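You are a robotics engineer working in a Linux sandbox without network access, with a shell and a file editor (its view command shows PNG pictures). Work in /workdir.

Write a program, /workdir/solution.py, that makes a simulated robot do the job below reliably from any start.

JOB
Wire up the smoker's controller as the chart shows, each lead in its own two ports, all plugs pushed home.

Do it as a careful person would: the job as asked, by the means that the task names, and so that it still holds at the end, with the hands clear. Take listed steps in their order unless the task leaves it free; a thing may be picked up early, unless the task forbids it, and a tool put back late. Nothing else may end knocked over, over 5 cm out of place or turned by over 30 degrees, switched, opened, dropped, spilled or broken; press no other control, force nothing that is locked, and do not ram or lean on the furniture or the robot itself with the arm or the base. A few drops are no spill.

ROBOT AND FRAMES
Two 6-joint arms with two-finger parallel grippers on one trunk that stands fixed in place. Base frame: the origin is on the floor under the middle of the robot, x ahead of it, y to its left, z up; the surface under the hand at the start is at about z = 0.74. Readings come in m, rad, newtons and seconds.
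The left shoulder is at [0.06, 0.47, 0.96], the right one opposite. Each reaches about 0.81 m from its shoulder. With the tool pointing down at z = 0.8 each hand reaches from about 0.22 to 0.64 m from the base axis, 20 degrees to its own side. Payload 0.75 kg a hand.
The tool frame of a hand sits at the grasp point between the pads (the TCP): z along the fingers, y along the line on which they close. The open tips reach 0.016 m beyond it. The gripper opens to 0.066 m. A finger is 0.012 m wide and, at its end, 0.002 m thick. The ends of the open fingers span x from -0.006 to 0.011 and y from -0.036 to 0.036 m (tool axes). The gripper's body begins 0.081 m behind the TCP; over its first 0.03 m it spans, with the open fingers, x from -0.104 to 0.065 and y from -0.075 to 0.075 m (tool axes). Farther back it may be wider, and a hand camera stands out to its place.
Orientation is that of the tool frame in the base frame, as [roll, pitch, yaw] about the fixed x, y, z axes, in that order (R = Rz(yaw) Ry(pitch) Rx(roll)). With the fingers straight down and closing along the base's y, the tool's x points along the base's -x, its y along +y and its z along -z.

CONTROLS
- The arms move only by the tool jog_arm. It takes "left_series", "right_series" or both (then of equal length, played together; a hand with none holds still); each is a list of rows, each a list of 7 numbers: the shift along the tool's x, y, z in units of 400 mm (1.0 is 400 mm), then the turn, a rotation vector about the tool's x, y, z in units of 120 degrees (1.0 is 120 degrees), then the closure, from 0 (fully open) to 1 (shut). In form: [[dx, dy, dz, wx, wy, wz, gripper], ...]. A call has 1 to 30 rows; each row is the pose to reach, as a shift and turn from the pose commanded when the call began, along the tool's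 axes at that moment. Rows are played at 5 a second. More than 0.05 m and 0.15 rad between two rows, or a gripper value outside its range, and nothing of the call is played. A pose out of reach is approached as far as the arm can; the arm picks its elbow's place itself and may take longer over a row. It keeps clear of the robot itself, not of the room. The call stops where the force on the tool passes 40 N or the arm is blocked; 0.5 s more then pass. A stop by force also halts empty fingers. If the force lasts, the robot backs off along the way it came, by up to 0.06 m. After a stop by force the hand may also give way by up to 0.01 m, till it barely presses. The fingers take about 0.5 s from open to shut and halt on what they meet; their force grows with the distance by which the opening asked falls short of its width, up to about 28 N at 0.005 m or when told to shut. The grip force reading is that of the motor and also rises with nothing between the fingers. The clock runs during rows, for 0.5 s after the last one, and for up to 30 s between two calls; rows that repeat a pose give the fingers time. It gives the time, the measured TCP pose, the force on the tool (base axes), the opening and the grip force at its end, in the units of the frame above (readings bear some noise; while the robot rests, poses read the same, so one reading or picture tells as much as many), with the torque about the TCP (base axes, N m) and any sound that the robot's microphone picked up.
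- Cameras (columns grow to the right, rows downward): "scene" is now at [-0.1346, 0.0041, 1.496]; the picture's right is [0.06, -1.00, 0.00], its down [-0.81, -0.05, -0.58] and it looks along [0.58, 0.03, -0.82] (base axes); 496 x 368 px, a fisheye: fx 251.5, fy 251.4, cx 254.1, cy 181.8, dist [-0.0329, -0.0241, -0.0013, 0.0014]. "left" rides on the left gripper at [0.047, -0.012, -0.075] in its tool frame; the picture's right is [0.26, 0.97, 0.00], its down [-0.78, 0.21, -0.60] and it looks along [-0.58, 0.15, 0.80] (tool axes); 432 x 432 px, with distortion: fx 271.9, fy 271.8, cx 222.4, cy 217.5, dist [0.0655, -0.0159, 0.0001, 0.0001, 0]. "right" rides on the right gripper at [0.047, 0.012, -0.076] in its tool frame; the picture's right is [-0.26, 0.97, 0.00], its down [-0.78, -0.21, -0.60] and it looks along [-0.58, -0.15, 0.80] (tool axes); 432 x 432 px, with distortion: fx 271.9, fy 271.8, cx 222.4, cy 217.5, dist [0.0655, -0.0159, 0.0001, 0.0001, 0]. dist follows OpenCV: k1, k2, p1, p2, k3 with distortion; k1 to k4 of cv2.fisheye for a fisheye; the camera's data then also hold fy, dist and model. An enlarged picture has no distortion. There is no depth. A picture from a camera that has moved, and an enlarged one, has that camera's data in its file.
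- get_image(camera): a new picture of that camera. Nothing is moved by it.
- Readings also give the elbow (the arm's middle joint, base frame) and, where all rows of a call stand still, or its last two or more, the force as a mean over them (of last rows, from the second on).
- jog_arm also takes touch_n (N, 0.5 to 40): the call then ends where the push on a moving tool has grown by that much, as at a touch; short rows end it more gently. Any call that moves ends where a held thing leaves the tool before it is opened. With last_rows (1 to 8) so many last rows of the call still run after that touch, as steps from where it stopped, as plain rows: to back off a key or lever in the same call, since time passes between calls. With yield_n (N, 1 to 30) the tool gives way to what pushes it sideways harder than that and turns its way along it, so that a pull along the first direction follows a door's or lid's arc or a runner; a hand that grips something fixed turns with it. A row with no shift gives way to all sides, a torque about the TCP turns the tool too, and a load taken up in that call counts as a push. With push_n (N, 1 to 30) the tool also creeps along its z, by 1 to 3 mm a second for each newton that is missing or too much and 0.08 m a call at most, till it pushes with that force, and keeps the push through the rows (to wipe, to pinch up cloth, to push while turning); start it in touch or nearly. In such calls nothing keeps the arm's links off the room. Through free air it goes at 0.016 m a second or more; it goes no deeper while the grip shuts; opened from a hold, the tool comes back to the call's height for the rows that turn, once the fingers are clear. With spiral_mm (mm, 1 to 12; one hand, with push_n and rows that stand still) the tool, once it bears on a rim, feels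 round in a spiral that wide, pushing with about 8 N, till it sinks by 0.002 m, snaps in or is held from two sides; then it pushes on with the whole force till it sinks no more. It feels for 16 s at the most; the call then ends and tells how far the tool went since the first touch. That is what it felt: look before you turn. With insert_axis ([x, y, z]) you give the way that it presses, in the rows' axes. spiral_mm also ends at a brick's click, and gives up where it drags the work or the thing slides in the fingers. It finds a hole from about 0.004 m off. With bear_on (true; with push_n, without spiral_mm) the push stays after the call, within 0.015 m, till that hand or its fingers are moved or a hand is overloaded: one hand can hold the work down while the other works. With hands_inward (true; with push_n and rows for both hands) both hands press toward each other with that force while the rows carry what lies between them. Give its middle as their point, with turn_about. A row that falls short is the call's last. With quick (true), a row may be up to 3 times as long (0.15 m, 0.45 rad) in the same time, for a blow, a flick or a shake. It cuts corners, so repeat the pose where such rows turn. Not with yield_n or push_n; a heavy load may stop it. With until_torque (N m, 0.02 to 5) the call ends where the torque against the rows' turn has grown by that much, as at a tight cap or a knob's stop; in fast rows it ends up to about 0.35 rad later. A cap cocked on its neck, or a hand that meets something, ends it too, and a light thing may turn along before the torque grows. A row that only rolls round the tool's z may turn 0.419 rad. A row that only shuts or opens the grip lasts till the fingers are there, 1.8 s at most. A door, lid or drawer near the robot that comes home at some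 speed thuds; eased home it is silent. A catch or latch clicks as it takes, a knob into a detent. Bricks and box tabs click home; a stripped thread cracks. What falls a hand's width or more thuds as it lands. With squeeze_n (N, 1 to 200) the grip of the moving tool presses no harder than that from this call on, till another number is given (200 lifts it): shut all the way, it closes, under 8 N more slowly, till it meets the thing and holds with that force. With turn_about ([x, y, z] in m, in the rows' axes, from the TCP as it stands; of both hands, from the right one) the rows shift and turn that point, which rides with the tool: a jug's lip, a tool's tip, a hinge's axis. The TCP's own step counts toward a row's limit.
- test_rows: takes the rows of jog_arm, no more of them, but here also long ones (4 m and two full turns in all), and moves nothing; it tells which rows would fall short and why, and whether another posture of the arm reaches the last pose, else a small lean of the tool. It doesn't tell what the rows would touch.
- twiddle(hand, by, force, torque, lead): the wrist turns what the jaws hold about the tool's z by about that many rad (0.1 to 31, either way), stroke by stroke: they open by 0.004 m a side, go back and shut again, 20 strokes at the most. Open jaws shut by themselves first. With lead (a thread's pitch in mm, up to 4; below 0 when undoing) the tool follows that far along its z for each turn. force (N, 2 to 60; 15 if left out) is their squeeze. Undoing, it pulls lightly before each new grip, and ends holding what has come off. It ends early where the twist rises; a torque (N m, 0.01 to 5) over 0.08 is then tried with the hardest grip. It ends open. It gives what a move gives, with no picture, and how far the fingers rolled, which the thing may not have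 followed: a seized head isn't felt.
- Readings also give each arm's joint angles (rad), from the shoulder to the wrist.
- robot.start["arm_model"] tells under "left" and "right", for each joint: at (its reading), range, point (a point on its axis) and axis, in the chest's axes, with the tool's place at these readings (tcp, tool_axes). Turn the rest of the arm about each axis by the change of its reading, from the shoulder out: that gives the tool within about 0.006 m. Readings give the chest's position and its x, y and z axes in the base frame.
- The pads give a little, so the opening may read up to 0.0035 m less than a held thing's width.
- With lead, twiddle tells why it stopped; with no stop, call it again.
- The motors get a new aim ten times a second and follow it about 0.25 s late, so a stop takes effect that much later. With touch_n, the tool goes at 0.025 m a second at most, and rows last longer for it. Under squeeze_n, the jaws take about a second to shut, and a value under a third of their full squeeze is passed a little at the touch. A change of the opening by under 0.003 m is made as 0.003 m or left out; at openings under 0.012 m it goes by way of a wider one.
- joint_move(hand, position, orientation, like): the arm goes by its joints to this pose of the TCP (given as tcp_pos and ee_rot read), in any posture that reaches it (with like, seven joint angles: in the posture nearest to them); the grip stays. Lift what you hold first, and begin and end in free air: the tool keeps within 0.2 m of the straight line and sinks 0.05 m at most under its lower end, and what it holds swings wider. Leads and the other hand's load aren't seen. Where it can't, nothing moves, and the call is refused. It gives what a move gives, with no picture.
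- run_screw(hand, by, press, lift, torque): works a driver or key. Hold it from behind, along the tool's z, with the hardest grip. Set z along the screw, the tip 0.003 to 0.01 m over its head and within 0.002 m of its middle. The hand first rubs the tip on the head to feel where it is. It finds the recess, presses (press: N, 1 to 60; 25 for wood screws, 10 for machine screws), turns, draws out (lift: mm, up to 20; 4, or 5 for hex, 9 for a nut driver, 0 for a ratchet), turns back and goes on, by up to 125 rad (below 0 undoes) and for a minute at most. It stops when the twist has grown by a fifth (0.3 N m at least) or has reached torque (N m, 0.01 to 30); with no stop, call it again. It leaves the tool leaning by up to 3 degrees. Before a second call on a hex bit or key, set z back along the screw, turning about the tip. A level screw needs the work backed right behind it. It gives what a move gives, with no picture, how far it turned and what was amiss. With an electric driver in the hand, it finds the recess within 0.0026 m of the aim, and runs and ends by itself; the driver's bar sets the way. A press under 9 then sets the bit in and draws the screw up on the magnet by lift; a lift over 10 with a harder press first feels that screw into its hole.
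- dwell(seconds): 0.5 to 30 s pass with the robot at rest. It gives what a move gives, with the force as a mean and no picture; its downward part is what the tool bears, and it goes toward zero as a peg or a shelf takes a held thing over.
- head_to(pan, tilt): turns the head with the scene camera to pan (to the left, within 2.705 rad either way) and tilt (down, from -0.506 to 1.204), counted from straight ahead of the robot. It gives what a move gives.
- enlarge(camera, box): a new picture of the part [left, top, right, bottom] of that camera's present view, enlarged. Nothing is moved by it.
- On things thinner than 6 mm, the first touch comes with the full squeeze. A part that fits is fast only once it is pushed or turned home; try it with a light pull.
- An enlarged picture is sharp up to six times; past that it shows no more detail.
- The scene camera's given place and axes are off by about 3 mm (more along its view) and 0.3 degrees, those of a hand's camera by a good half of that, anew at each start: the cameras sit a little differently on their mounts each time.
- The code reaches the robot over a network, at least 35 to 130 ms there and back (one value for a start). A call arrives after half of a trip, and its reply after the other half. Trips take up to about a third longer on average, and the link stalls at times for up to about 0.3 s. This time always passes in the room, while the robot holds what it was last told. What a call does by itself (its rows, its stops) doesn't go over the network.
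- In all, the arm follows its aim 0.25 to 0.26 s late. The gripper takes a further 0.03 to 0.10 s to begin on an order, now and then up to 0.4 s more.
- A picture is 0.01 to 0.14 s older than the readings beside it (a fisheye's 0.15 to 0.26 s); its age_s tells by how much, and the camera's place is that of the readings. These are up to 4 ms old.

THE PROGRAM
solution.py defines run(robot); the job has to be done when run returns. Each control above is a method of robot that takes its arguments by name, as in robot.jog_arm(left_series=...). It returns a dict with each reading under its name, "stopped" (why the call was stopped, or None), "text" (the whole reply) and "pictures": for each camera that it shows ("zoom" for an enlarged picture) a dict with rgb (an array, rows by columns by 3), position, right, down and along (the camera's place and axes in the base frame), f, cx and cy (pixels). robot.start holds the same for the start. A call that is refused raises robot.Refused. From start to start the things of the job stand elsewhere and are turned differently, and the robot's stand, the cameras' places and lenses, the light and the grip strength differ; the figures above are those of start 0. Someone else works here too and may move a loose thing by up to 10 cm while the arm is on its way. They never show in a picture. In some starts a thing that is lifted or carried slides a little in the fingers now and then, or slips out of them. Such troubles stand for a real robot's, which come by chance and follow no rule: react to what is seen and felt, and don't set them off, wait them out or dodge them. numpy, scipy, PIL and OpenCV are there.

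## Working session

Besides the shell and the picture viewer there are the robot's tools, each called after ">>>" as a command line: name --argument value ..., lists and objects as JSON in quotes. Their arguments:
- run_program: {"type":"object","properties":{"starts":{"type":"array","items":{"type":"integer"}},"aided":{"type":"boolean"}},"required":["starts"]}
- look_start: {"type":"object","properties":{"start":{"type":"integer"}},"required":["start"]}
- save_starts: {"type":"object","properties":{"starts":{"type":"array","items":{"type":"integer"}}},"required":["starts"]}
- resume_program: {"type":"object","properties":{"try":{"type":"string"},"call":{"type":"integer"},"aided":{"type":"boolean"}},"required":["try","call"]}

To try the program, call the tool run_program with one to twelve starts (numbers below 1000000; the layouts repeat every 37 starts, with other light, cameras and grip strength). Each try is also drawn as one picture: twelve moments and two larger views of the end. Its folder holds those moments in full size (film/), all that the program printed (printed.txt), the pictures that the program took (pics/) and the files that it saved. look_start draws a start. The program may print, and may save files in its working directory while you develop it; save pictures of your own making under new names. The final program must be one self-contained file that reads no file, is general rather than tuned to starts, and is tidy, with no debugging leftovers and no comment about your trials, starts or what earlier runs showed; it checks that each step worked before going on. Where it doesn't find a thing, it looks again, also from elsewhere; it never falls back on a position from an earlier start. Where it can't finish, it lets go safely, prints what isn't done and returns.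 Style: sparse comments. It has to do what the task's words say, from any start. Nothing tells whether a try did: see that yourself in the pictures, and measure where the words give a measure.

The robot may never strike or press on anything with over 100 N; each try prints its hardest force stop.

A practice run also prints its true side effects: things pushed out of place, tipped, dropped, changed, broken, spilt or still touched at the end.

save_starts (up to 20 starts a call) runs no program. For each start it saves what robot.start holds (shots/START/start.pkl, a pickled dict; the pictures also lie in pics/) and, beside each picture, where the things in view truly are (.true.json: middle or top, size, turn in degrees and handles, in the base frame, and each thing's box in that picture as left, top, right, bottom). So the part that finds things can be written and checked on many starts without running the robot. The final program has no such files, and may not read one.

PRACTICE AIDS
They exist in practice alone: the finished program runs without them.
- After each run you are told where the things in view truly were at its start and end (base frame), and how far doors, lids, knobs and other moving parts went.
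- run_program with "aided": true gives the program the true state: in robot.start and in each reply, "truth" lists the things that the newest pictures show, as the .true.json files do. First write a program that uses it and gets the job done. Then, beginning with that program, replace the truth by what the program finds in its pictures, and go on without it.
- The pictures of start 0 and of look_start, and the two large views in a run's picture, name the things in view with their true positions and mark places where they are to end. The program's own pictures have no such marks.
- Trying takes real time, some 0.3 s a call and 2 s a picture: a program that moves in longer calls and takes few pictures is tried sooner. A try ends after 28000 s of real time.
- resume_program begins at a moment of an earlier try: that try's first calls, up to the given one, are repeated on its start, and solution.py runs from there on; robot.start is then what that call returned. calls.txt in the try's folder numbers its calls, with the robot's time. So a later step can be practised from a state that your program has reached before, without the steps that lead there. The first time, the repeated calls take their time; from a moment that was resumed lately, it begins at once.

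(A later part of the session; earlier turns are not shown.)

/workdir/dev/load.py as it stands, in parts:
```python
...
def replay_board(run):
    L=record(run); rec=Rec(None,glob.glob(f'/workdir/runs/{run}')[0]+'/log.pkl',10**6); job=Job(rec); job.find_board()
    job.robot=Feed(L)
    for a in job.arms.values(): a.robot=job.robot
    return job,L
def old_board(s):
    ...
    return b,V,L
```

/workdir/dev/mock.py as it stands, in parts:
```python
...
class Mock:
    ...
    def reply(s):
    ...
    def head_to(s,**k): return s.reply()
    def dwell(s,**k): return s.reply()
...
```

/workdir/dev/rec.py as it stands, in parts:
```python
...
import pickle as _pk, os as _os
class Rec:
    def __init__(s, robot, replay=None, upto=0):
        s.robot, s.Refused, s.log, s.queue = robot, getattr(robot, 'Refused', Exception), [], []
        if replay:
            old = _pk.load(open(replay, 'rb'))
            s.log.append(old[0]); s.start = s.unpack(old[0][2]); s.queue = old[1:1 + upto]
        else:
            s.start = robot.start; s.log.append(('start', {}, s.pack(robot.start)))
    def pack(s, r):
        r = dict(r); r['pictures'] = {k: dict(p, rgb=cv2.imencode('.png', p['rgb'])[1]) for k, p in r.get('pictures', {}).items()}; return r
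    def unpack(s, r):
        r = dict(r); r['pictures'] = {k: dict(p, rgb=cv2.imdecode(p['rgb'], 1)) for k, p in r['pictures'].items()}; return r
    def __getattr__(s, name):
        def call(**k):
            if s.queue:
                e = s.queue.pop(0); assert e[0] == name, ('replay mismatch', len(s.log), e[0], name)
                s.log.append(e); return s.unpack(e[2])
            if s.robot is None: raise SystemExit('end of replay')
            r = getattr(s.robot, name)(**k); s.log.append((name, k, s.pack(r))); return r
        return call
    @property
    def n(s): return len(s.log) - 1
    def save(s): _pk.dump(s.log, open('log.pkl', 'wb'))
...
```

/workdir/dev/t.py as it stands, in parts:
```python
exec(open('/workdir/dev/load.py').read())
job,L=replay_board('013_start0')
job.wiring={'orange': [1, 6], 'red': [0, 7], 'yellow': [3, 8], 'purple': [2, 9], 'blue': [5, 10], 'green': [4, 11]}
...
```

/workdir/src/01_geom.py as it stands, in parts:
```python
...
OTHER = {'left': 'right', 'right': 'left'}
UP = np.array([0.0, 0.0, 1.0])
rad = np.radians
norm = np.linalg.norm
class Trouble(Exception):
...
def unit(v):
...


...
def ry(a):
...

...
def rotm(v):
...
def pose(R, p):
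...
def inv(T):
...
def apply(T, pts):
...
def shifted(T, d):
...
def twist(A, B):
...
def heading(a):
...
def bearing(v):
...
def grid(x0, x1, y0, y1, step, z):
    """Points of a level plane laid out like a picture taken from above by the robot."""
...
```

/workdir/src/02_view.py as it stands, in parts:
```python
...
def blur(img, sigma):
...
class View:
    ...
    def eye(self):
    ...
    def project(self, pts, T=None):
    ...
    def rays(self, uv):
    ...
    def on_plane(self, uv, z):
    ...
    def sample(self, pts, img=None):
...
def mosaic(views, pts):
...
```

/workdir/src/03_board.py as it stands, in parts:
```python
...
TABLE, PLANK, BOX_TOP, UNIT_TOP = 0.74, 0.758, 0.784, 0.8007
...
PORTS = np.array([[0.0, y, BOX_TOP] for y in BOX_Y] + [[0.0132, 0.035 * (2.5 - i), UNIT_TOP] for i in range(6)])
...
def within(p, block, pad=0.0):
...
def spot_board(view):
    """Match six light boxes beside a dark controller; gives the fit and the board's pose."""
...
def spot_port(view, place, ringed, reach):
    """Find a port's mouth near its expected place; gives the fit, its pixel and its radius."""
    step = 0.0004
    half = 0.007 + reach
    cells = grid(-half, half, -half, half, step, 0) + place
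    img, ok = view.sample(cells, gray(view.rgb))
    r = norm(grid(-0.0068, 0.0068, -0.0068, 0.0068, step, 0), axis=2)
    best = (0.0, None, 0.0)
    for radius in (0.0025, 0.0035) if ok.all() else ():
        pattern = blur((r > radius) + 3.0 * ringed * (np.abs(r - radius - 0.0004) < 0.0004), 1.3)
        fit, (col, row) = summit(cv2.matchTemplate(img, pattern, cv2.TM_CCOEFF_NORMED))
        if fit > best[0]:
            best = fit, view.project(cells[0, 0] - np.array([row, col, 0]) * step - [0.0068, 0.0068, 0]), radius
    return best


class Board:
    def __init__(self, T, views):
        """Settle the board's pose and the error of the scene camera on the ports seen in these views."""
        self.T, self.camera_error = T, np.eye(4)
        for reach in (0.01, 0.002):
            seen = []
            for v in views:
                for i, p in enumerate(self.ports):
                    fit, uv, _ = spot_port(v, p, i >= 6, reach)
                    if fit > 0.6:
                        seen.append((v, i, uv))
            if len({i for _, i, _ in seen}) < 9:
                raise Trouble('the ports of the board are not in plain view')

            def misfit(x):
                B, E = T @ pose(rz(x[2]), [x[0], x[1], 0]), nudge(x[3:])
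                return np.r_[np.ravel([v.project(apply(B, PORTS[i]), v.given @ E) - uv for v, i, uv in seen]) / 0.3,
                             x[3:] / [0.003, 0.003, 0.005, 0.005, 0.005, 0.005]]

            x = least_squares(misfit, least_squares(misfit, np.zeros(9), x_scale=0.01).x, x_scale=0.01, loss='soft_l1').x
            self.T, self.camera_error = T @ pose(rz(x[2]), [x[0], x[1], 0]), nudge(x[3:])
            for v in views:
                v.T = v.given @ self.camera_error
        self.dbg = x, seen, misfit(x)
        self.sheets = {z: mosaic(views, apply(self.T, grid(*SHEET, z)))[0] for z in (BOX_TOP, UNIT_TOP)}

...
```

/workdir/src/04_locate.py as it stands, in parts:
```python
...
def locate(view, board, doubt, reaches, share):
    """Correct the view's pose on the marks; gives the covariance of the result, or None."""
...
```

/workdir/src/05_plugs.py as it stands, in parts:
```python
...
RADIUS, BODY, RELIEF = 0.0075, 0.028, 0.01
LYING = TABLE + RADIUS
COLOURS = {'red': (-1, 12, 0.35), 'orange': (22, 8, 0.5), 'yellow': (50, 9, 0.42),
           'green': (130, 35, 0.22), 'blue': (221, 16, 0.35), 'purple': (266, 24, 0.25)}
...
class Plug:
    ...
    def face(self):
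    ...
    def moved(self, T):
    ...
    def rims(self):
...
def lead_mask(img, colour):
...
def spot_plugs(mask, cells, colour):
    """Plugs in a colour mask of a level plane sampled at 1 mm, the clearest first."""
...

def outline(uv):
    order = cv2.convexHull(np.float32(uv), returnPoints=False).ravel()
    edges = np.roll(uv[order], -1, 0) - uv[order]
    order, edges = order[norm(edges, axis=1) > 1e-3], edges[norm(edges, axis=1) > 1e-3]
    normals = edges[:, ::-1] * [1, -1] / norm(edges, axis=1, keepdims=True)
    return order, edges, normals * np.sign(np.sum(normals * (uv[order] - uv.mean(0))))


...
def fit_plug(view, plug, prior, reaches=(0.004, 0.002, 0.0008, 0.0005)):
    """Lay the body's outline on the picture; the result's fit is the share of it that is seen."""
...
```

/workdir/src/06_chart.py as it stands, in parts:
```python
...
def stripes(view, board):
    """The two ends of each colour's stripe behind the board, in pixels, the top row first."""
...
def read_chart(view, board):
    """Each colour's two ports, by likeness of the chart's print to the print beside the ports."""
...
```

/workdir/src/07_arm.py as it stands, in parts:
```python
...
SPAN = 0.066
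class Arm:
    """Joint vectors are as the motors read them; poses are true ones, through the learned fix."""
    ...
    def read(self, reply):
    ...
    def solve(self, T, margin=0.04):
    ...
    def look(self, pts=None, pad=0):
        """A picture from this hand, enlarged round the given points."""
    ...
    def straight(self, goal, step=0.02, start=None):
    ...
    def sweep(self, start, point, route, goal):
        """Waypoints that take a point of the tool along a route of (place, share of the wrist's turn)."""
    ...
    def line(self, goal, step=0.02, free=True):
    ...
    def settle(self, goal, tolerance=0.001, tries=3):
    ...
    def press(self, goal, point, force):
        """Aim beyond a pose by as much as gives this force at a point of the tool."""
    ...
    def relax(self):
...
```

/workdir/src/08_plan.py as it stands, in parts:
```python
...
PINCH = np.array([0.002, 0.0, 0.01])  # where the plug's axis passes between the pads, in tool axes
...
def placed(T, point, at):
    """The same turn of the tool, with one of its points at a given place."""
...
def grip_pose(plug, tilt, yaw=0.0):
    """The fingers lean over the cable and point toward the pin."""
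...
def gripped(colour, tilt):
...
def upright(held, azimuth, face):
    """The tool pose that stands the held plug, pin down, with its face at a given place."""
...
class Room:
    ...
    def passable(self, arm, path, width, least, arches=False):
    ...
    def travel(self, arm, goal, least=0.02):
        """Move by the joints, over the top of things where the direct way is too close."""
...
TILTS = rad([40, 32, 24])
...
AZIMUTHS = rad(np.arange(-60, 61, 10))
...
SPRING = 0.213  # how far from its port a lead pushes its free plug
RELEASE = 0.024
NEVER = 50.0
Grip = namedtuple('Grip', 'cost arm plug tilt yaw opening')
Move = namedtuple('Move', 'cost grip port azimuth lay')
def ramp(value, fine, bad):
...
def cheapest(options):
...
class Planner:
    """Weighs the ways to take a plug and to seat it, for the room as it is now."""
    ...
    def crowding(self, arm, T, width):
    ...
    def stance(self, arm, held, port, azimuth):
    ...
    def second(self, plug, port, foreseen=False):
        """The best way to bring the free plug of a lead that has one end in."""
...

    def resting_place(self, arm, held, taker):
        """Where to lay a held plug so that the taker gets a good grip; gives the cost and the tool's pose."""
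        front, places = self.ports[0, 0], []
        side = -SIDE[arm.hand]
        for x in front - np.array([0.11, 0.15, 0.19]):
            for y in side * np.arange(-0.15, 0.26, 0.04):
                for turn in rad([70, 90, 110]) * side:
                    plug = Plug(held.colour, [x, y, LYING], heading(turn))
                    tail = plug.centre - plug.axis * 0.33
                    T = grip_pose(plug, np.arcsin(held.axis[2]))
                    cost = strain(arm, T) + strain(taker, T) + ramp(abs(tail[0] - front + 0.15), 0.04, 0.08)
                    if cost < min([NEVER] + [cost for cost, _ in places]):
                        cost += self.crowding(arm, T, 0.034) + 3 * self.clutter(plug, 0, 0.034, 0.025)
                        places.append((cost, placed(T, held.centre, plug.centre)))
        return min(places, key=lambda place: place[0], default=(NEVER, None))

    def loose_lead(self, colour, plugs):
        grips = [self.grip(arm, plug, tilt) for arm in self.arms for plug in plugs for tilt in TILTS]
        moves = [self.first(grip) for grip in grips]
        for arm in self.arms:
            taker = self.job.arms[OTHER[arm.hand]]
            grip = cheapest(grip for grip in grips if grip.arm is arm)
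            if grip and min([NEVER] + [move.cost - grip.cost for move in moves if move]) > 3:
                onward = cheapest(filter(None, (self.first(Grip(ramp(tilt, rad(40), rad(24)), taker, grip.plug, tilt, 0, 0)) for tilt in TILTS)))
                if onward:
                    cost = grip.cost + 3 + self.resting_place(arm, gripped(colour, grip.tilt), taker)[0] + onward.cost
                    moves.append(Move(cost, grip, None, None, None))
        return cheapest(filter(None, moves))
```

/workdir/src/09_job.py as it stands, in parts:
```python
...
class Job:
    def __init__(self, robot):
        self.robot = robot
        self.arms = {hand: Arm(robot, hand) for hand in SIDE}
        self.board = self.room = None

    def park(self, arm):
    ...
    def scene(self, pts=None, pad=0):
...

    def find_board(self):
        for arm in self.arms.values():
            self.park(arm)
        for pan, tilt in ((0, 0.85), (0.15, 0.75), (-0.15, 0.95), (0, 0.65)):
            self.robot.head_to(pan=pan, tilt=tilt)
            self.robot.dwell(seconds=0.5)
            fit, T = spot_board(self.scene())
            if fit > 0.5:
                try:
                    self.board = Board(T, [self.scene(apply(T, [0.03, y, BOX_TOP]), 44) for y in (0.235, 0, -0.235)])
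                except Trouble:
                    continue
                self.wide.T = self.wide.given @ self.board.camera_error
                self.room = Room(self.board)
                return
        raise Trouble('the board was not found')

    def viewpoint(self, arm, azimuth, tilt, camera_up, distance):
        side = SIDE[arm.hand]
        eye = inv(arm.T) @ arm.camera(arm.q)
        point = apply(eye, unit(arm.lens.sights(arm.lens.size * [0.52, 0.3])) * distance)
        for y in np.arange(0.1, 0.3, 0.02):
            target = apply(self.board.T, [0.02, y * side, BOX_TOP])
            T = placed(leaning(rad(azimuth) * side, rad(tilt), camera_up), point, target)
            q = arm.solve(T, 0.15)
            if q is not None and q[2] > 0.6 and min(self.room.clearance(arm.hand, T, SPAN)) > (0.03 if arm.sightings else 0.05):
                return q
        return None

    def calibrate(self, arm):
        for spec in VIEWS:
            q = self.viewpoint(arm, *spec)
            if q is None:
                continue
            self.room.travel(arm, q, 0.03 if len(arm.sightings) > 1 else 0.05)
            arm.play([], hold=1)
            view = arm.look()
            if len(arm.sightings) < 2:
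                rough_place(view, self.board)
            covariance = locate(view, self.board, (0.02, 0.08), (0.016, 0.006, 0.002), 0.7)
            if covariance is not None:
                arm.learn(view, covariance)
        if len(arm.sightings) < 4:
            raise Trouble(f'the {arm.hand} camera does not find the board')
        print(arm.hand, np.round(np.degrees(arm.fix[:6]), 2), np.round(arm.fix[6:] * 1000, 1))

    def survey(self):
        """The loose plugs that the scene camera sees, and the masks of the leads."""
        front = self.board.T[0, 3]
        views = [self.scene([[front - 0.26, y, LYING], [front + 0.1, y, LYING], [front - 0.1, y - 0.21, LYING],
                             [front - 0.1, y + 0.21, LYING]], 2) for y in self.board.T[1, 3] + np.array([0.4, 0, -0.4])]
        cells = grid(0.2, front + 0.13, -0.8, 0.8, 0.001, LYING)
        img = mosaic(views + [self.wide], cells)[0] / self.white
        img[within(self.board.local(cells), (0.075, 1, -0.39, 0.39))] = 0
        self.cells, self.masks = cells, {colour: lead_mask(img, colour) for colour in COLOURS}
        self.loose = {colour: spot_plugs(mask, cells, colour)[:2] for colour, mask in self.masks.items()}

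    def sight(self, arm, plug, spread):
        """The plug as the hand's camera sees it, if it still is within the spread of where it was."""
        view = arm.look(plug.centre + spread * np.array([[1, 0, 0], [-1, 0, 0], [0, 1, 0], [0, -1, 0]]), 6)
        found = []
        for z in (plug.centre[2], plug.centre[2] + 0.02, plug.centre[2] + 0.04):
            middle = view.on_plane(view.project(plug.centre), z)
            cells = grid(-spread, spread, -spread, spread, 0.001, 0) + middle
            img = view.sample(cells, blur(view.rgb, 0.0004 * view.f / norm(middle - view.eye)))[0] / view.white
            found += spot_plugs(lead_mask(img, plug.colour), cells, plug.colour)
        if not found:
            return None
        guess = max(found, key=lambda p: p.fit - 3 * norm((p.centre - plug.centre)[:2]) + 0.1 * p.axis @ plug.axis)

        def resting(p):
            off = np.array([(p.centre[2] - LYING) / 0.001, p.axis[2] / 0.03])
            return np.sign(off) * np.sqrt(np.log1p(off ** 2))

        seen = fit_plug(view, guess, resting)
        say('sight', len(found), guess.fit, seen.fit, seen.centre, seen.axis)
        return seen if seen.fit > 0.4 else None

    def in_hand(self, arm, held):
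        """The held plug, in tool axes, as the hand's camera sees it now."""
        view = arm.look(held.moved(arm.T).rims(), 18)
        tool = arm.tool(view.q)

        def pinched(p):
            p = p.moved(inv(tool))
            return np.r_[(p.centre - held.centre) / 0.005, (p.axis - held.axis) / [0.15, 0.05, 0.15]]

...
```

```bash
cd /workdir && python3 - <<'E'
s=open('src/03_board.py').read()
s=s.replace("for radius in (0.0025, 0.0035) if ok.all() else ():","for radius in (0.0025, 0.0035) if ok.mean() > 0.8 else ():")
s=s.replace("        self.T, self.camera_error = T, np.eye(4)\n","        self.T, self.camera_error, self.pins = T, np.eye(4), np.full(len(PORTS), 0.01)\n")
s=s.replace("""                    fit, uv, _ = spot_port(v, p, i >= 6, reach)
                    if fit > 0.6:
""","""                    fit, uv, radius = spot_port(v, p, i >= 6, reach)
                    if fit > 0.6:
                        self.pins[i] = 0.014 if radius < 0.003 else 0.01  # narrow ports take the long pins
""")
s=s.replace("        self.dbg = x, seen, misfit(x)\n","")
open('src/03_board.py','w').write(s)

s=open('src/05_plugs.py').read()
s=s.replace('''def outline(uv):''','''def crossings_under(masks, colour):
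    """How many times other leads break this one's mask by lying over it."""
    others = ndimage.binary_dilation(np.max([m for c, m in masks.items() if c != colour], 0) > 0.4, iterations=3)
    labels, _ = ndimage.label(masks[colour] > 0.35, np.ones((3, 3)))
    parts = [k for k in np.unique(labels[others]) if k and np.sum(labels == k) > 30]
    return max(len(parts) - 1, 0)


def outline(uv):''')
open('src/05_plugs.py','w').write(s)

s=open('src/09_job.py').read()
s=s.replace('''        self.board = self.room = None
''','''        self.board = self.room = self.wiring = None
        self.loose, self.strands, self.covered, self.urgency = {}, {}, {}, {}
        self.failures, self.trail = [], []
''')
s=s.replace("        print(arm.hand, np.round(np.degrees(arm.fix[:6]), 2), np.round(arm.fix[6:] * 1000, 1))\n","        say(arm.hand, len(arm.sightings), np.round(np.degrees(arm.fix[:6]), 2), np.round(arm.fix[6:] * 1000, 1))\n        self.park(arm)\n")
s=s.replace('''    def viewpoint(self''','''    def read_wiring(self):
        for pan, tilt in ((0, 0.85), (0, 0.5), (-0.4, 0.65), (0.4, 0.65)):
            self.turn_head(pan, tilt)
            for y in (0, -0.25, 0.25):
                wide = self.scene(apply(self.board.T, [[0.25, y - 0.33, 0.87], [0.25, y + 0.33, 0.87]]))
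                rows = stripes(wide, self.board)
                if len(rows) >= 3:
                    ends = np.array([uv for _, uv in rows])
                    ends += (ends[:, 1:] - ends[:, :1]) * [[-0.25], [0.75]]
                    self.wiring = read_chart(self.scene(wide.eye + wide.rays(ends), 8), self.board)
                if self.wiring:
                    return self.turn_head(0, 0.85)
        raise Trouble('the chart could not be read')

    def viewpoint(self''')
s=s.replace('''    def find_board(self):''','''    def turn_head(self, pan, tilt):
        self.robot.head_to(pan=pan, tilt=tilt)
        self.robot.dwell(seconds=0.5)
        return self.scene()

    def find_board(self):''')
s=s.replace('''            self.robot.head_to(pan=pan, tilt=tilt)
            self.robot.dwell(seconds=0.5)
            fit, T = spot_board(self.scene())''','''            fit, T = spot_board(self.turn_head(pan, tilt))''')
s=s[:s.index('    def survey(self):')]+'''    def survey(self):
        """Find the loose plugs and the cables on the table."""
        front = self.board.T[0, 3]
        views = [self.scene([[front - 0.26, y, LYING], [front + 0.1, y, LYING], [front - 0.1, y - 0.21, LYING],
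                             [front - 0.1, y + 0.21, LYING]], 2) for y in self.board.T[1, 3] + np.array([0.4, 0, -0.4])]
        cells = grid(0.2, front + 0.13, -0.85, 0.85, 0.001, LYING)
        local = self.board.local(cells)
        img = mosaic(views, cells)[0] / self.white
        img[within(local, (0.075, 1, -0.39, 0.39))] = 0
        masks = {colour: lead_mask(img, colour) for colour in COLOURS}
        for colour, mask in masks.items():
            standing = [views[1].on_plane(views[1].project(self.board.ports[i] + UP * BODY / 2), LYING)
                        for i in self.wiring[colour] if i in self.room.seated]
            self.loose[colour] = [p for p in spot_plugs(mask, cells, colour)
                                  if len(standing) < 2 and all(norm(p.centre - s) > 0.025 for s in standing)][:3]
            self.strands[colour] = cells[(mask > 0.5) & ~within(local, (-0.03, 1, -0.36, 0.36))][::3]
            self.covered[colour] = crossings_under(masks, colour)
        say('survey', *[f'{c[:3]}{self.covered[c]}:' + ','.join(f'{p.centre[0]:.3f}/{p.centre[1]:.3f}/{np.degrees(bearing(p.axis)):.0f}/{p.fit:.2f}' for p in self.loose[c]) for c in COLOURS if self.loose[c]])

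    def sight(self, arm, plug, spread):
        """The plug as the hand's camera sees it, if it still is within the spread of where it was."""
        view = arm.look(plug.centre + spread * np.array([[1, 0, 0], [-1, 0, 0], [0, 1, 0], [0, -1, 0]]), 6)
        found = []
        for z in (plug.centre[2], plug.centre[2] + 0.02, plug.centre[2] + 0.04):
            middle = view.on_plane(view.project(plug.centre), z)
            cells = grid(-spread, spread, -spread, spread, 0.001, 0) + middle
            img = view.sample(cells, blur(view.rgb, 0.0004 * view.f / norm(middle - view.eye)))[0] / view.white
            found += spot_plugs(lead_mask(img, plug.colour), cells, plug.colour)
        if not found:
            raise Trouble(f'the {plug.colour} plug is not where it was seen')
        guess = max(found, key=lambda p: p.fit - 3 * norm((p.centre - plug.centre)[:2]) + 0.1 * p.axis @ plug.axis)

        def resting(p):
            off = np.array([(p.centre[2] - LYING) / 0.001, p.axis[2] / 0.03])
            return np.sign(off) * np.sqrt(np.log1p(off ** 2))

        seen = fit_plug(view, guess, resting)
        say(' sight', len(found), guess.fit, seen.fit, seen.centre, seen.axis)
        if seen.fit < 0.4:
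            raise Trouble(f'the {plug.colour} plug is not in plain view')
        return Plug(plug.colour, seen.centre, seen.axis, 1.0)

    def in_hand(self, arm, held):
        """The held plug, in tool axes, as the hand's camera sees it now."""
        if arm.width < 0.004:
            raise Trouble(f'the {held.colour} plug has slipped out')
        view = arm.look(held.moved(arm.T).rims(), 26)
        tool, fits = arm.tool(view.q), []

        def pinched(p):
            p = p.moved(inv(tool))
            return np.r_[(p.centre - held.centre) / 0.005, (p.axis - held.axis) / [0.15, 0.05, 0.15]]

        for slide, turn in ((0, 0), (0.005, 0), (-0.005, 0), (0, 0.3), (0, -0.3), (0.01, 0), (-0.01, 0)):
            guess = Plug(held.colour, held.centre + held.axis * slide, ry(turn) @ held.axis)
            fits.append(fit_plug(view, guess.moved(tool), pinched).moved(inv(tool)))
            if fits[-1].fit > 0.5 and norm(fits[-1].centre - guess.centre) < 0.002:
                break
        seen = max(fits, key=lambda p: p.fit)
        say(' in hand', len(fits), seen.fit, seen.centre * 1000, np.degrees(np.arcsin(seen.axis[1:])), arm.width)
        if seen.fit < 0.25:
            raise Trouble(f'the {held.colour} plug is not seen in the fingers')
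        return seen

    def carry(self, arm, path, step=0.03):
        self.trail += [arm.q] + list(path[:-1])
        arm.follow(path, step)

    def grasp(self, grip):
        arm, plug, planner = grip.arm, grip.plug, Planner(self)
        self.room.travel(arm, arm.straight(shifted(grip_pose(plug, grip.tilt, grip.yaw), UP * 0.08))[-1])
        arm.fingers(0.04)
        for spread, height in ((0.06, 0.03), (0.036, 0.011), (0.03, 0)):
            plug = self.sight(arm, plug, spread)
            if height > 0.02:
                grip = planner.grip(arm, plug, grip.tilt)
                if grip.cost >= NEVER:
                    raise Trouble(f'the {plug.colour} plug cannot be taken that way')
                arm.closure = 1 - grip.opening / SPAN
            goal = grip_pose(plug, grip.tilt, grip.yaw)
            if planner.crowding(arm, goal, grip.opening) >= NEVER:
                raise Trouble(f'the {plug.colour} plug has moved')
            if not height:
                arm.settle(shifted(goal, UP * 0.01), 0.002, 2)
            arm.line(shifted(goal, UP * height), 0.02 if height else 0.005)
        arm.settle(goal, 0.0015, 1)
        say(' down', np.degrees([grip.tilt, grip.yaw]), grip.opening, twist(goal, arm.T)[:3] * 1000, arm.reply[arm.hand + '_force'])
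        arm.fingers(0, 4)
        if not 0.0115 < arm.width < 0.0155:
            arm.fingers(grip.opening)
            raise Trouble(f'the fingers did not shut on the {plug.colour} plug alone')
        inward = np.clip(self.board.T[0, 3] - 0.15 - plug.centre[0], -0.015, 0.015)
        self.carry(arm, arm.straight(shifted(arm.T, [inward, 0, 0.05])), 0.02)
        return self.in_hand(arm, gripped(plug.colour, grip.tilt))

    def hover(self, arm, held, port, azimuth):
        """The joints that hold the plug over its port, at the azimuth that suits the actual grip."""
        planner = Planner(self)
        cost, azimuth = min((planner.stance(arm, held, port, az) + 6 * (az - azimuth) ** 2, az) for az in AZIMUTHS)
        q = arm.solve(upright(held, azimuth, self.board.ports[port] + UP * 0.042))
        if cost >= NEVER or q is None:
            raise Trouble(f'the {held.colour} plug sits badly in the fingers')
        return q, azimuth

    def hoist(self, arm, held):
        """Where to raise a plug so that its lead leaves the table."""
        plug = held.moved(arm.T)
        top = plug.centre - plug.axis * 0.05
        return np.array([np.clip(top[0], 0.3, self.board.T[0, 3] - 0.12), top[1], TABLE + 0.34])

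    def lay_over(self, arm, held, port, azimuth, lay):
        """Lift the lead clear, then lower it so that its free plug comes to lie out from the port."""
        goal, azimuth = self.hover(arm, held, port, azimuth)
        base, out = self.board.ports[port] * [1, 1, 0] + UP * TABLE, heading(lay)
        standing = upright(held, azimuth, np.zeros(3))
        side = np.sign(standing[:3, 1] @ out)

        def raised(toward, lean):
            turned = pose(rotm(np.cross(UP, toward) * rad(lean)), np.zeros(3)) @ standing
            return arm.solve(placed(turned, held.centre, base + out * 0.1 + UP * 0.32))

        def hangs_free(path):
            down = np.array([-arm.tool(q)[2, :3] for q in path])
            behind, aside = down @ np.cross(held.axis, [0, -1, 0]), down[:, 1] * side
            return not np.any((behind > 0.12) & (aside < 0.3 * behind))

        for via, lean in ((via, lean) for via in (None, 45, 0) for lean in (30, 20, 45)):
            high = raised(out, lean)
            first = high if via is None else raised(unit(heading(azimuth) + standing[:3, 1] * side * np.tan(rad(via))), lean)
            if high is None or first is None:
                continue
            path = arm.sweep(arm.q, held.centre, [(self.hoist(arm, held), 0.5)], first)
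            path += [] if via is None else arm.sweep(first, held.centre, [], high)
            descent = arm.sweep(high, held.centre, [(base + out * 0.09 + UP * 0.24, 0.1), (base + out * 0.04 + UP * 0.16, 0.7)], goal)
            if hangs_free(path + descent) and self.room.passable(arm, [arm.q] + path + descent, arm.width, 0.008):
                say(' lay', via, lean, len(path), len(descent))
                self.carry(arm, path)
                self.carry(arm, descent, 0.018)
                return azimuth
        raise Trouble(f'no way was found to carry the {held.colour} lead')

    def bring_over(self, arm, held, port, azimuth):
        """Carry a plug whose other end is in, within the length of its lead."""
        goal, azimuth = self.hover(arm, held, port, azimuth)
        anchor = self.board.ports[sum(self.wiring[held.colour]) - port] + UP * BODY / 2
        longest = max(norm(held.moved(arm.tool(goal)).centre - anchor), 0.25)

        def tethered(point):
            return anchor + (point - anchor) * min(1, longest / norm(point - anchor))

        here = held.moved(arm.T).centre
        near = tethered(self.board.ports[port] + UP * 0.06 - heading(azimuth / 2) * 0.07)
        for height, share in ((0.13, 0.5), (0.16, 0.5), (0.13, 0.2), (0.16, 0.85), (0.2, 0.3), (0.2, 0.7)):
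            turning = tethered((0.8 * here + 0.2 * near) * [1, 1, 0] + UP * (TABLE + height))
            path = arm.sweep(arm.q, held.centre, [(turning, share), (near, 1)], goal)
            if (max(norm(held.moved(arm.tool(q)).centre - anchor) for q in path) < longest + 0.008
                    and self.room.passable(arm, [arm.q] + path, arm.width, 0.008)):
                say(' bring', height, share, len(path))
                self.carry(arm, path, 0.022)
                return azimuth
        raise Trouble(f'no way was found to carry the {held.colour} plug')

    def set_down(self, arm, held, taker):
        """Lay the whole lead where the given arm can take it well."""
        cost, T = Planner(self).resting_place(arm, held, taker)
        if cost >= NEVER:
            raise Trouble(f'no place was found for the {held.colour} lead')
        plug = held.moved(T)
        route = [(self.hoist(arm, held), 0.6), (plug.centre - plug.axis * 0.17 + UP * 0.32, 1), (plug.centre - plug.axis * 0.07 + UP * 0.16, 1)]
        path = arm.sweep(arm.q, held.centre, route, arm.straight(shifted(T, UP * 0.04))[-1])
        if not self.room.passable(arm, [arm.q] + path, arm.width, 0.008):
            raise Trouble(f'no way was found to move the {held.colour} lead')
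        say(' set down', cost, plug.centre, plug.axis)
        self.carry(arm, path, 0.022)
        arm.line(shifted(T, UP * 0.002), 0.01)
        arm.fingers(0.03)

    def see_mouth(self, arm, port, mouth):
        view = arm.look(mouth + 0.022 * np.array([[1, 0, 0], [-1, 0, 0], [0, 1, 0], [0, -1, 0], [0, 0, 1]]))
        fit, uv, _ = spot_port(view, mouth, port >= 6, 0.004)
        if fit < 0.5:
            say(' no port', fit)
            return mouth
        ray = view.rays(uv)
        say(' port', fit, (view.eye + ray * ((mouth - view.eye) @ ray) - self.board.ports[port]) * 1000)
        return view.eye + ray * ((mouth - view.eye) @ ray)

    def find_mouth(self, arm, port):
        """The port's place as this arm, in its present posture, has to aim at it."""
        view, mouth = arm.look(), self.board.ports[port]
        assumed = view.T
        if locate(view, self.board, (0.002, 0.006), (0.005, 0.002), 0.3) is not None:
            mouth = apply(assumed @ inv(view.T), mouth)
            say(' locate', view.dbg[3].sum(), view.dbg[4], (mouth - self.board.ports[port]) * 1000)
        return self.see_mouth(arm, port, mouth)

    def enter(self, arm, held, port, azimuth, mouth):
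        """Dab the pin down lightly, each time on the likeliest spot, till it sinks into the port."""
        pin = self.board.pins[self.wiring[held.colour][0]]
        spots = grid(-0.005, 0.005, -0.005, 0.005, 0.0005, 0)
        odds = 1 / (1 + (norm(spots, axis=2) / 0.0015) ** 2) ** 2

        def tip():
            plug = held.moved(arm.T)
            return plug.face + plug.axis * pin - mouth

        for dab in range(15):
            aim = spots.reshape(-1, 3)[blur(odds, 2).argmax()]
            arm.line(upright(held, azimuth, mouth + aim + UP * (pin + 0.009)))
            if dab % 3 == 0:
                mouth, held = self.see_mouth(arm, port, mouth), self.in_hand(arm, held)
            above = upright(held, azimuth, mouth + aim + UP * (pin + 0.003))
            arm.line(above)
            if norm((tip() - aim)[:2]) > 0.0012:
                arm.line(above)
            arm.line(shifted(above, -UP * 0.007), 0.003, free=False)
            say(' dab', aim[:2] * 1000, tip() * 1000)
            if norm((tip() - aim)[:2]) < 0.003 or tip()[2] < -0.002:
                arm.press(shifted(above, UP * (tip()[2] - 0.004)), held.centre, -UP * 5)
                say('  press', tip() * 1000)
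            if tip()[2] < -0.0028:
                held = self.in_hand(arm, held)
                if tip()[2] < -0.0022:
                    return held, mouth + tip() * [1, 1, 0]
            odds *= 1 - 0.8 * np.exp(-(norm((spots - tip())[..., :2], axis=2) / 0.0014) ** 4)
            arm.line(shifted(arm.T, UP * 0.006), free=False)
        raise Trouble(f'the {held.colour} plug does not enter its port')

    def push(self, arm, held, azimuth, mouth):
        """Push ever harder; tells whether the plug snapped home."""
        for force in (8, 12, 16, 20, 24, 29):
            proud = held.moved(arm.T).face[2] - mouth[2]
            if proud < -0.004:
                break
            arm.press(upright(held, azimuth, mouth + UP * max(proud - 0.002, 0)), held.centre, -UP * force)
            say(' push', force, (held.moved(arm.T).face - mouth) * 1000, arm.reply[arm.hand + '_force'], arm.heard)
            if 'snap' in arm.heard:
                break
        snapped = 'snap' in arm.heard
        arm.relax()
        return snapped or 'snap' in arm.heard

    def insert(self, arm, held, port, azimuth):
        held = self.in_hand(arm, held)
        goal, azimuth = self.hover(arm, held, port, azimuth)
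        if np.abs(goal - arm.q).max() > 0.1:
            self.carry(arm, arm.sweep(arm.q, held.centre, [], goal), 0.015)
        self.trail.append(arm.q)
        held, mouth = self.enter(arm, held, port, azimuth, self.find_mouth(arm, port))
        snapped = self.push(arm, held, azimuth, mouth)
        standing = held.moved(arm.T)
        if not snapped:
            held = self.in_hand(arm, held)
            standing = held.moved(arm.T)
            if standing.face[2] - mouth[2] > 0.007:
                raise Trouble(f'the {held.colour} plug does not go in')
        self.trail = []
        arm.fingers(RELEASE)
        standing = self.in_hand(arm, standing.moved(inv(arm.T))).moved(arm.T)
        say(' standing', snapped, (standing.face - mouth) * 1000, standing.axis)
        if not snapped:
            shoulder_grip = Plug(held.colour, PINCH + held.axis * (BODY / 2 + 0.007), held.axis)
            arm.settle(upright(shoulder_grip, azimuth, standing.face))
            arm.fingers(0, 4)
            snapped = self.push(arm, shoulder_grip, azimuth, standing.face * [1, 1, 0] + UP * mouth[2])
            arm.fingers(RELEASE)
            standing = self.in_hand(arm, standing.moved(inv(arm.T))).moved(arm.T)
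            say(' standing', snapped, (standing.face - mouth) * 1000, standing.axis)
        if not snapped and standing.face[2] - mouth[2] > 0.0012:
            raise Trouble(f'the {held.colour} plug is not home')
        self.room.seated[port] = held.colour

    def withdraw(self, arm):
        """Put back whatever is still held, by the way it came, and take the hand out of the way."""
        if self.trail and arm.closure > 0.9 and arm.width > 0.004:
            arm.follow(self.trail[:0:-1] + [arm.straight(shifted(arm.tool(self.trail[0]), UP * 0.003))[-1]], 0.022)
        self.trail = []
        if arm.closure > 0.9:
            arm.fingers(RELEASE)
        back = -arm.T[:3, 2]
        for way in (back * 0.07, UP * 0.06, back * 0.03):
            q = arm.solve(shifted(arm.T, way))
            if arm.T[2, 3] < 0.9 and q is not None and self.room.passable(arm, [arm.q, q], arm.width, 0.004):
                arm.line(shifted(arm.T, way), 0.015)
                break
        self.park(arm)

    def setbacks(self, arm, plug, tilt, yaw):
        """What doubt about this plug, and earlier failures with it, add to the cost of a grip."""
        cost = 2 * ramp(plug.fit, 0.8, 0.55) if plug.fit else 0
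        for grip in self.failures:
            if grip.plug.colour == plug.colour and norm(grip.plug.centre - plug.centre) < 0.012:
                cost += 1.5 + 2 * (grip.arm is arm and grip.tilt == tilt) + 2 * (grip.arm is arm and grip.yaw == yaw)
        return cost

    def rank(self):
        """How much harder each lead would get by waiting till all others are in."""
        for colour in self.wiring:
            costs = []
            for others in ({}, {i: c for c in self.wiring if c != colour for i in self.wiring[c]}):
                self.room.seated = others
                planner = Planner(self)
                costs.append(min(planner.fresh(arm, colour) for arm in self.arms.values()))
            self.urgency[colour] = min(costs[1] - costs[0], 8)
        self.room.seated = {}

    def open_ports(self, colour):
        return [i for i in self.wiring[colour] if i not in self.room.seated]

    def choose(self):
        planner, moves = Planner(self), []
        for colour, plugs in self.loose.items():
            ports = self.open_ports(colour)
            if len(ports) == 1:
                moves += [move._replace(cost=move.cost - 7) for move in (planner.second(plug, ports[0]) for plug in plugs) if move]
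            elif ports and (move := planner.loose_lead(colour, plugs)):
                moves.append(move._replace(cost=move.cost + 2.5 * min(self.covered[colour], 2) - self.urgency[colour]))
        say('options', *[f'{m.grip.plug.colour[:3]}:{m.cost:.1f}' for m in moves])
        return cheapest(moves)

    def perform(self, move):
        arm = move.grip.arm
        say('MOVE', self.robot.n, arm.hand, move.grip.plug.colour, move.grip.plug.centre[:2], 'port', move.port, np.degrees([move.grip.tilt, move.grip.yaw, move.azimuth or 0, (move.lay or np.pi) - np.pi]))
        held = self.grasp(move.grip)
        if move.port is None:
            self.set_down(arm, held, self.arms[OTHER[arm.hand]])
        elif move.lay is None:
            self.insert(arm, held, move.port, self.bring_over(arm, held, move.port, move.azimuth))
        else:
            self.insert(arm, held, move.port, self.lay_over(arm, held, move.port, move.azimuth, move.lay))

    def wire(self):
        for _ in range(26):
            mark(self)
            self.survey()
            if len(self.room.seated) == len(PORTS):
                return
            move = self.choose()
            if move is None:
                raise Trouble('no loose plug can be taken')
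            try:
                self.perform(move)
            except Trouble as trouble:
                print(f'Trying again: {trouble}.')
                self.failures.append(move.grip)
            self.withdraw(move.grip.arm)
        raise Trouble('too many tries failed')

    def prepare(self):
        self.find_board()
        self.read_wiring()
        for arm in self.arms.values():
            self.calibrate(arm)
        self.rank()
        say(self.board.T[:2, 3], self.wiring, self.board.pins[:6], np.array(list(self.urgency.values())))
'''
open('src/09_job.py','w').write(s)

s=open('src/08_plan.py').read()
s=s.replace('''    def resting_place(''','''    def fresh(self, arm, colour):
        """The cost of a lead that lies well for this arm."""
        moves = [self.first(Grip(ramp(tilt, rad(40), rad(24)), arm, gripped(colour, tilt), tilt, 0, 0)) for tilt in TILTS]
        return min([NEVER] + [move.cost for move in moves if move])

    def resting_place(''')
s=s.replace('''                onward = cheapest(filter(None, (self.first(Grip(ramp(tilt, rad(40), rad(24)), taker, grip.plug, tilt, 0, 0)) for tilt in TILTS)))
                if onward:
                    cost = grip.cost + 3 + self.resting_place(arm, gripped(colour, grip.tilt), taker)[0] + onward.cost
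                    moves.append(Move(cost, grip, None, None, None))
''','''                cost = self.resting_place(arm, gripped(colour, grip.tilt), taker)[0] + self.fresh(taker, colour)
                moves.append(Move(grip.cost + 3 + cost, grip, None, None, None))
''')
open('src/08_plan.py','w').write(s)
E
cat >> dev/rec.py <<'E'
_MINE = ('Job', 'Arm', 'Board', 'Room', 'View', 'Plug', 'Grip', 'Move')
class _Save(_pk.Pickler):
    def persistent_id(s, o):
        if isinstance(o, Rec): return 'ROBOT'
        if isinstance(o, type) and o.__name__ in _MINE: return o.__name__
def mark(job):
    if not isinstance(job.robot, Rec) or job.robot.robot is None: return
    n = max(i for i, e in enumerate(job.robot.log) if e[0] in ('jog_arm', 'dwell', 'head_to', 'start')) + job.robot.n0
    sheets = job.board.sheets; job.board.sheets = {z: np.uint8(np.round(v)) for z, v in sheets.items()}
    with open(f'state_{n}.pkl', 'wb') as f: _Save(f).dump(job)
    job.board.sheets = sheets; print('MARK', n, 't', round(job.robot.log[n - job.robot.n0][2].get('time', 0)), flush=True)
def restore(path, robot):
    class _Load(_pk.Unpickler):
        def persistent_load(s, k): return robot if k == 'ROBOT' else globals()[k]
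    job = _Load(open(path, 'rb')).load(); job.board.sheets = {z: np.float32(v) for z, v in job.board.sheets.items()}
    return job
E
sed -i 's/def n(s): return len(s.log) - 1/def n(s): return len(s.log) - 1 + s.n0/; s/^class Rec:/class Rec:\n    n0 = 0/' dev/rec.py
cat > dev/main.py <<'E'

RESUME = None
def run(robot):
    rec = Rec(robot)
    try:
        if RESUME:
            rec.n0 = RESUME[1]
            job = restore(f'/workdir/runs/{RESUME[0]}/state_{RESUME[1]}.pkl', rec)
        else:
            job = Job(rec)
            job.prepare()
        job.wire()
        print('DONE')
    except Trouble as t:
        print('GAVE UP', t)
    finally:
        rec.save()
        print('\n' * 2100)
E
dev/build.sh dev/main.py
cat > dev/virt.py <<'E'
"""planner and paths only: perception and contact are stubbed"""
exec(open('/workdir/dev/load.py').read())
import os
WIR={'orange': [1, 6], 'red': [0, 7], 'yellow': [3, 8], 'purple': [2, 9], 'blue': [5, 10], 'green': [4, 11]}
if not os.path.exists('/workdir/dev/layouts.pkl'):
    out=[]
    for s in range(12):
        job,L=replay_board('013_start0'); b,V,_=old_board(s); job.board=b; job.room=Room(b); job.wiring=WIR; job.white=V[0].white
        it=iter([V[0],V[5],V[6]]); job.scene=lambda *a: next(it); job.survey(); print(s,b.pins[:6])
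        out.append((b.T,{c:[(p.centre,p.axis,p.fit) for p in v] for c,v in job.loose.items()},job.strands,job.covered))
    pickle.dump(out,open('/workdir/dev/layouts.pkl','wb'))
quiet=len(sys.argv)>2
_say=say
def say(*a):
    if a[0] in(' lay',' bring',' set down') or (not quiet and a[0]!='MOVE'): print(' ',*a[:5],end='')
def mark(j): pass
def follow(s,path,step=0.04,free=True,hold=0): s.q=np.array(path[-1])
Arm.follow=follow; Arm.play=lambda s,*a,**k: None
def fingers(s,w,rows=3): s.closure=1-w/SPAN; s.width=max(w,0.0137)
Arm.fingers=fingers
class V(Job):
    def survey(s): pass
    def sight(s,arm,plug,spread): return Plug(plug.colour,plug.centre,plug.axis,1)
    def in_hand(s,arm,held): return held
    def insert(s,arm,held,port,az): arm.line(upright(held,az,s.board.ports[port])); s.trail=[]; arm.fingers(RELEASE); s.room.seated[port]=held.colour
    def perform(s,m):
        c=m.grip.plug.colour
        print(f"\n{c:6s} {m.grip.arm.hand[0]} cost {m.cost:.1f} grip {m.grip.cost:.1f} port {m.port}",np.round(np.degrees([m.grip.tilt,m.grip.yaw,m.azimuth or 0,(m.lay or np.pi)-np.pi])),end='')
        s.robot.n=0; Job.perform(s,m); s.strands[c]=np.zeros((0,3)); s.covered={k:0 for k in s.covered}
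        if m.port is None: s.loose[c]=[gripped(c,m.grip.tilt).moved(m.grip.arm.T)]
        elif m.lay is not None: s.loose[c]=[Plug(c,(s.board.ports[m.port]+heading(m.lay)*SPRING)*[1,1,0]+UP*LYING,heading(m.lay),1)]
for k,(T,loose,strands,covered) in enumerate(pickle.load(open('/workdir/dev/layouts.pkl','rb'))):
    if str(k) not in sys.argv[1].split(',') and sys.argv[1]!='all': continue
    job,L=replay_board('013_start0'); job.__class__=V; job.board.T=T; job.wiring=WIR; t0=time.time()
    job.rank(); job.loose={c:[Plug(c,*p) for p in v] for c,v in loose.items()}; job.strands=strands; job.covered=covered
    print('\n== layout',k,T[:2,3],end='')
    try: job.wire()
    except Trouble as t: print('\nGAVE UP',t)
    print(f' {time.time()-t0:.0f}s',end='')
E
python3 dev/virt.py 0,7,11 q
```

```text
built
survey red2:0.517/0.422/72/0.89,0.437/0.097/-102/0.88 ora2:0.440/-0.399/-90/0.89,0.446/-0.065/90/0.86 yel0:0.399/-0.064/-96/0.90,0.436/0.268/84/0.87 gre1:0.298/-0.161/96/0.94,0.334/-0.496/-84/0.93 blu1:0.329/-0.396/-78/0.94,0.331/-0.059/84/0.92 pur0:0.300/0.025/-96/0.94,0.339/0.356/84/0.92
0 [0.01  0.01  0.01  0.014 0.014 0.01 ]
survey red0:0.472/0.126/-90/0.86,0.478/0.460/90/0.86 ora1:0.381/-0.421/-102/0.90,0.446/-0.096/84/0.89 yel0:0.334/0.013/-102/0.94,0.415/0.337/72/0.93 gre0:0.289/-0.095/96/0.94,0.319/-0.428/-84/0.93 blu0:0.377/-0.069/108/0.92,0.465/-0.394/-78/0.89 pur0:0.319/0.079/-96/0.94,0.358/0.411/84/0.91
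1 [0.01  0.01  0.01  0.014 0.014 0.01 ]
survey red0:0.361/0.066/-90/0.94,0.363/0.399/90/0.93 ora1:0.415/-0.126/108/0.94,0.509/-0.447/-72/0.90 yel0:0.444/0.084/-90/0.86,0.458/0.418/84/0.86 gre0:0.287/-0.005/96/0.95,0.316/-0.337/-84/0.94 blu1:0.454/-0.058/72/0.87,0.361/-0.378/-108/0.87 pur0:0.434/0.181/-84/0.87,0.411/0.514/90/0.86
2 [0.01  0.01  0.01  0.014 0.014 0.01 ]
survey red0:0.340/0.366/90/0.93,0.352/0.033/-90/0.93 ora0:0.402/-0.352/-96/0.91,0.443/-0.022/84/0.86 yel0:0.430/0.394/90/0.86,0.450/0.062/-84/0.82 gre0:0.257/-0.075/96/0.95,0.289/-0.408/-84/0.94 blu0:0.316/-0.152/108/0.95,0.418/-0.471/-72/0.91 pur1:0.453/-0.096/-72/0.92,0.391/0.231/96/0.89
3 [0.01  0.01  0.01  0.014 0.014 0.01 ]
survey red0:0.399/0.471/102/0.85,0.473/0.144/-78/0.85 ora3:0.399/-0.113/114/0.93,0.513/-0.429/-66/0.92 yel1:0.310/0.094/-126/0.95,0.449/0.401/66/0.93 gre1:0.407/-0.006/90/0.89,0.399/-0.340/-90/0.88 blu0:0.324/-0.061/84/0.93,0.287/-0.393/-96/0.92 pur0:0.311/0.402/90/0.93,0.387/0.084/-60/0.91
4 [0.01  0.01  0.01  0.014 0.014 0.01 ]
survey red0:0.383/0.070/-84/0.92,0.346/0.401/96/0.92 ora0:0.509/-0.461/-66/0.92,0.433/-0.138/108/0.91 yel0:0.402/0.296/96/0.88,0.464/-0.032/-78/0.75 gre0:0.261/-0.147/96/0.94,0.288/-0.480/-84/0.93 blu0:0.340/-0.339/-102/0.89,0.411/-0.013/78/0.88 pur0:0.292/0.329/84/0.94,0.272/-0.004/-96/0.93
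5 [0.01  0.01  0.01  0.014 0.014 0.01 ]
survey red0:0.302/-0.007/-90/0.94,0.290/0.327/90/0.94 ora0:0.350/-0.389/-96/0.92,0.408/-0.062/78/0.88 yel0:0.377/0.252/84/0.91,0.358/-0.082/-90/0.90 gre0:0.247/-0.366/-84/0.95,0.228/-0.034/84/0.59 blu0:0.297/-0.140/84/0.94,0.268/-0.471/-96/0.92 pur0:0.269/0.405/108/0.91,0.391/0.093/-72/0.89
6 [0.01  0.01  0.01  0.014 0.014 0.01 ]
survey red0:0.373/0.377/90/0.92,0.386/0.044/-90/0.91 ora0:0.363/-0.152/102/0.93,0.428/-0.484/-78/0.91 yel0:0.294/-0.030/-96/0.94,0.334/0.301/84/0.93 gre0:0.246/-0.527/-84/0.94 blu0:0.300/-0.361/-78/0.94,0.230/-0.035/102/0.94 pur0:0.263/0.388/90/0.95,0.266/0.054/-90/0.94
7 [0.01  0.01  0.01  0.014 0.014 0.01 ]
survey red1:0.312/0.404/90/0.94,0.412/0.085/-66/0.90 ora1:0.313/0.040/108/0.92,0.402/-0.282/-72/0.92 yel1:0.353/0.061/-90/0.91,0.381/0.390/84/0.91 gre0:0.269/-0.010/78/0.94 blu0:0.302/-0.135/108/0.93,0.391/-0.459/-72/0.92 pur0:0.260/0.091/-84/0.94,0.227/0.423/96/0.94
8 [0.01  0.01  0.01  0.014 0.014 0.01 ]
survey red0:0.332/-0.011/-96/0.94,0.371/0.320/84/0.93 ora0:0.454/-0.424/-90/0.88,0.464/-0.094/90/0.70 yel0:0.424/0.400/84/0.87,0.411/0.066/-90/0.86 gre0:0.290/-0.097/90/0.94,0.301/-0.430/-84/0.93 blu1:0.458/-0.179/84/0.95,0.426/-0.512/-90/0.84 pur0:0.269/0.048/-102/0.94,0.333/0.376/78/0.93
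9 [0.01  0.01  0.01  0.014 0.014 0.01 ]
survey red1:0.456/0.377/72/0.92,0.366/0.053/-96/0.80 ora2:0.399/-0.436/-90/0.90,0.420/-0.103/84/0.90 yel0:0.329/0.316/96/0.91,0.387/-0.011/-78/0.91 gre1:0.307/-0.148/96/0.93,0.268/-0.470/-90/0.93 blu1:0.324/-0.037/90/0.93,0.321/-0.370/-90/0.92 pur0:0.284/0.034/-108/0.94,0.375/0.355/72/0.93
10 [0.01  0.01  0.01  0.014 0.014 0.01 ]
survey red1:0.418/0.284/90/0.89,0.427/-0.049/-90/0.89 ora0:0.420/-0.433/-132/0.85,0.516/-0.125/90/0.70 yel1:0.391/-0.132/-108/0.90,0.497/0.185/66/0.88 gre0:0.349/-0.484/-84/0.93,0.324/-0.149/96/0.92 blu0:0.482/-0.222/96/0.85,0.517/-0.554/-84/0.82 pur0:0.328/0.304/90/0.92,0.349/-0.029/-84/0.91
11 [0.01  0.01  0.01  0.014 0.014 0.01 ]Traceback (most recent call last):
  File "/workdir/dev/virt.py", line 34, in <module>
    job,L=replay_board('013_start0'); job.__class__=V; job.board.T=T; job.wiring=WIR; t0=time.time()
          ~~~~~~~~~~~~^^^^^^^^^^^^^^
  File "<string>", line 16, in replay_board
  File "/workdir/src/09_job.py", line 41, in find_board
    fit, T = spot_board(self.turn_head(pan, tilt))
                        ~~~~~~~~~~~~~~^^^^^^^^^^^
  File "/workdir/src/09_job.py", line 33, in turn_head
    self.robot.head_to(pan=pan, tilt=tilt)
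    ~~~~~~~~~~~~~~~~~~^^^^^^^^^^^^^^^^^^^^
  File "<string>", line 20, in call
AssertionError: ('replay mismatch', 1, 'jog_arm', 'head_to')
```

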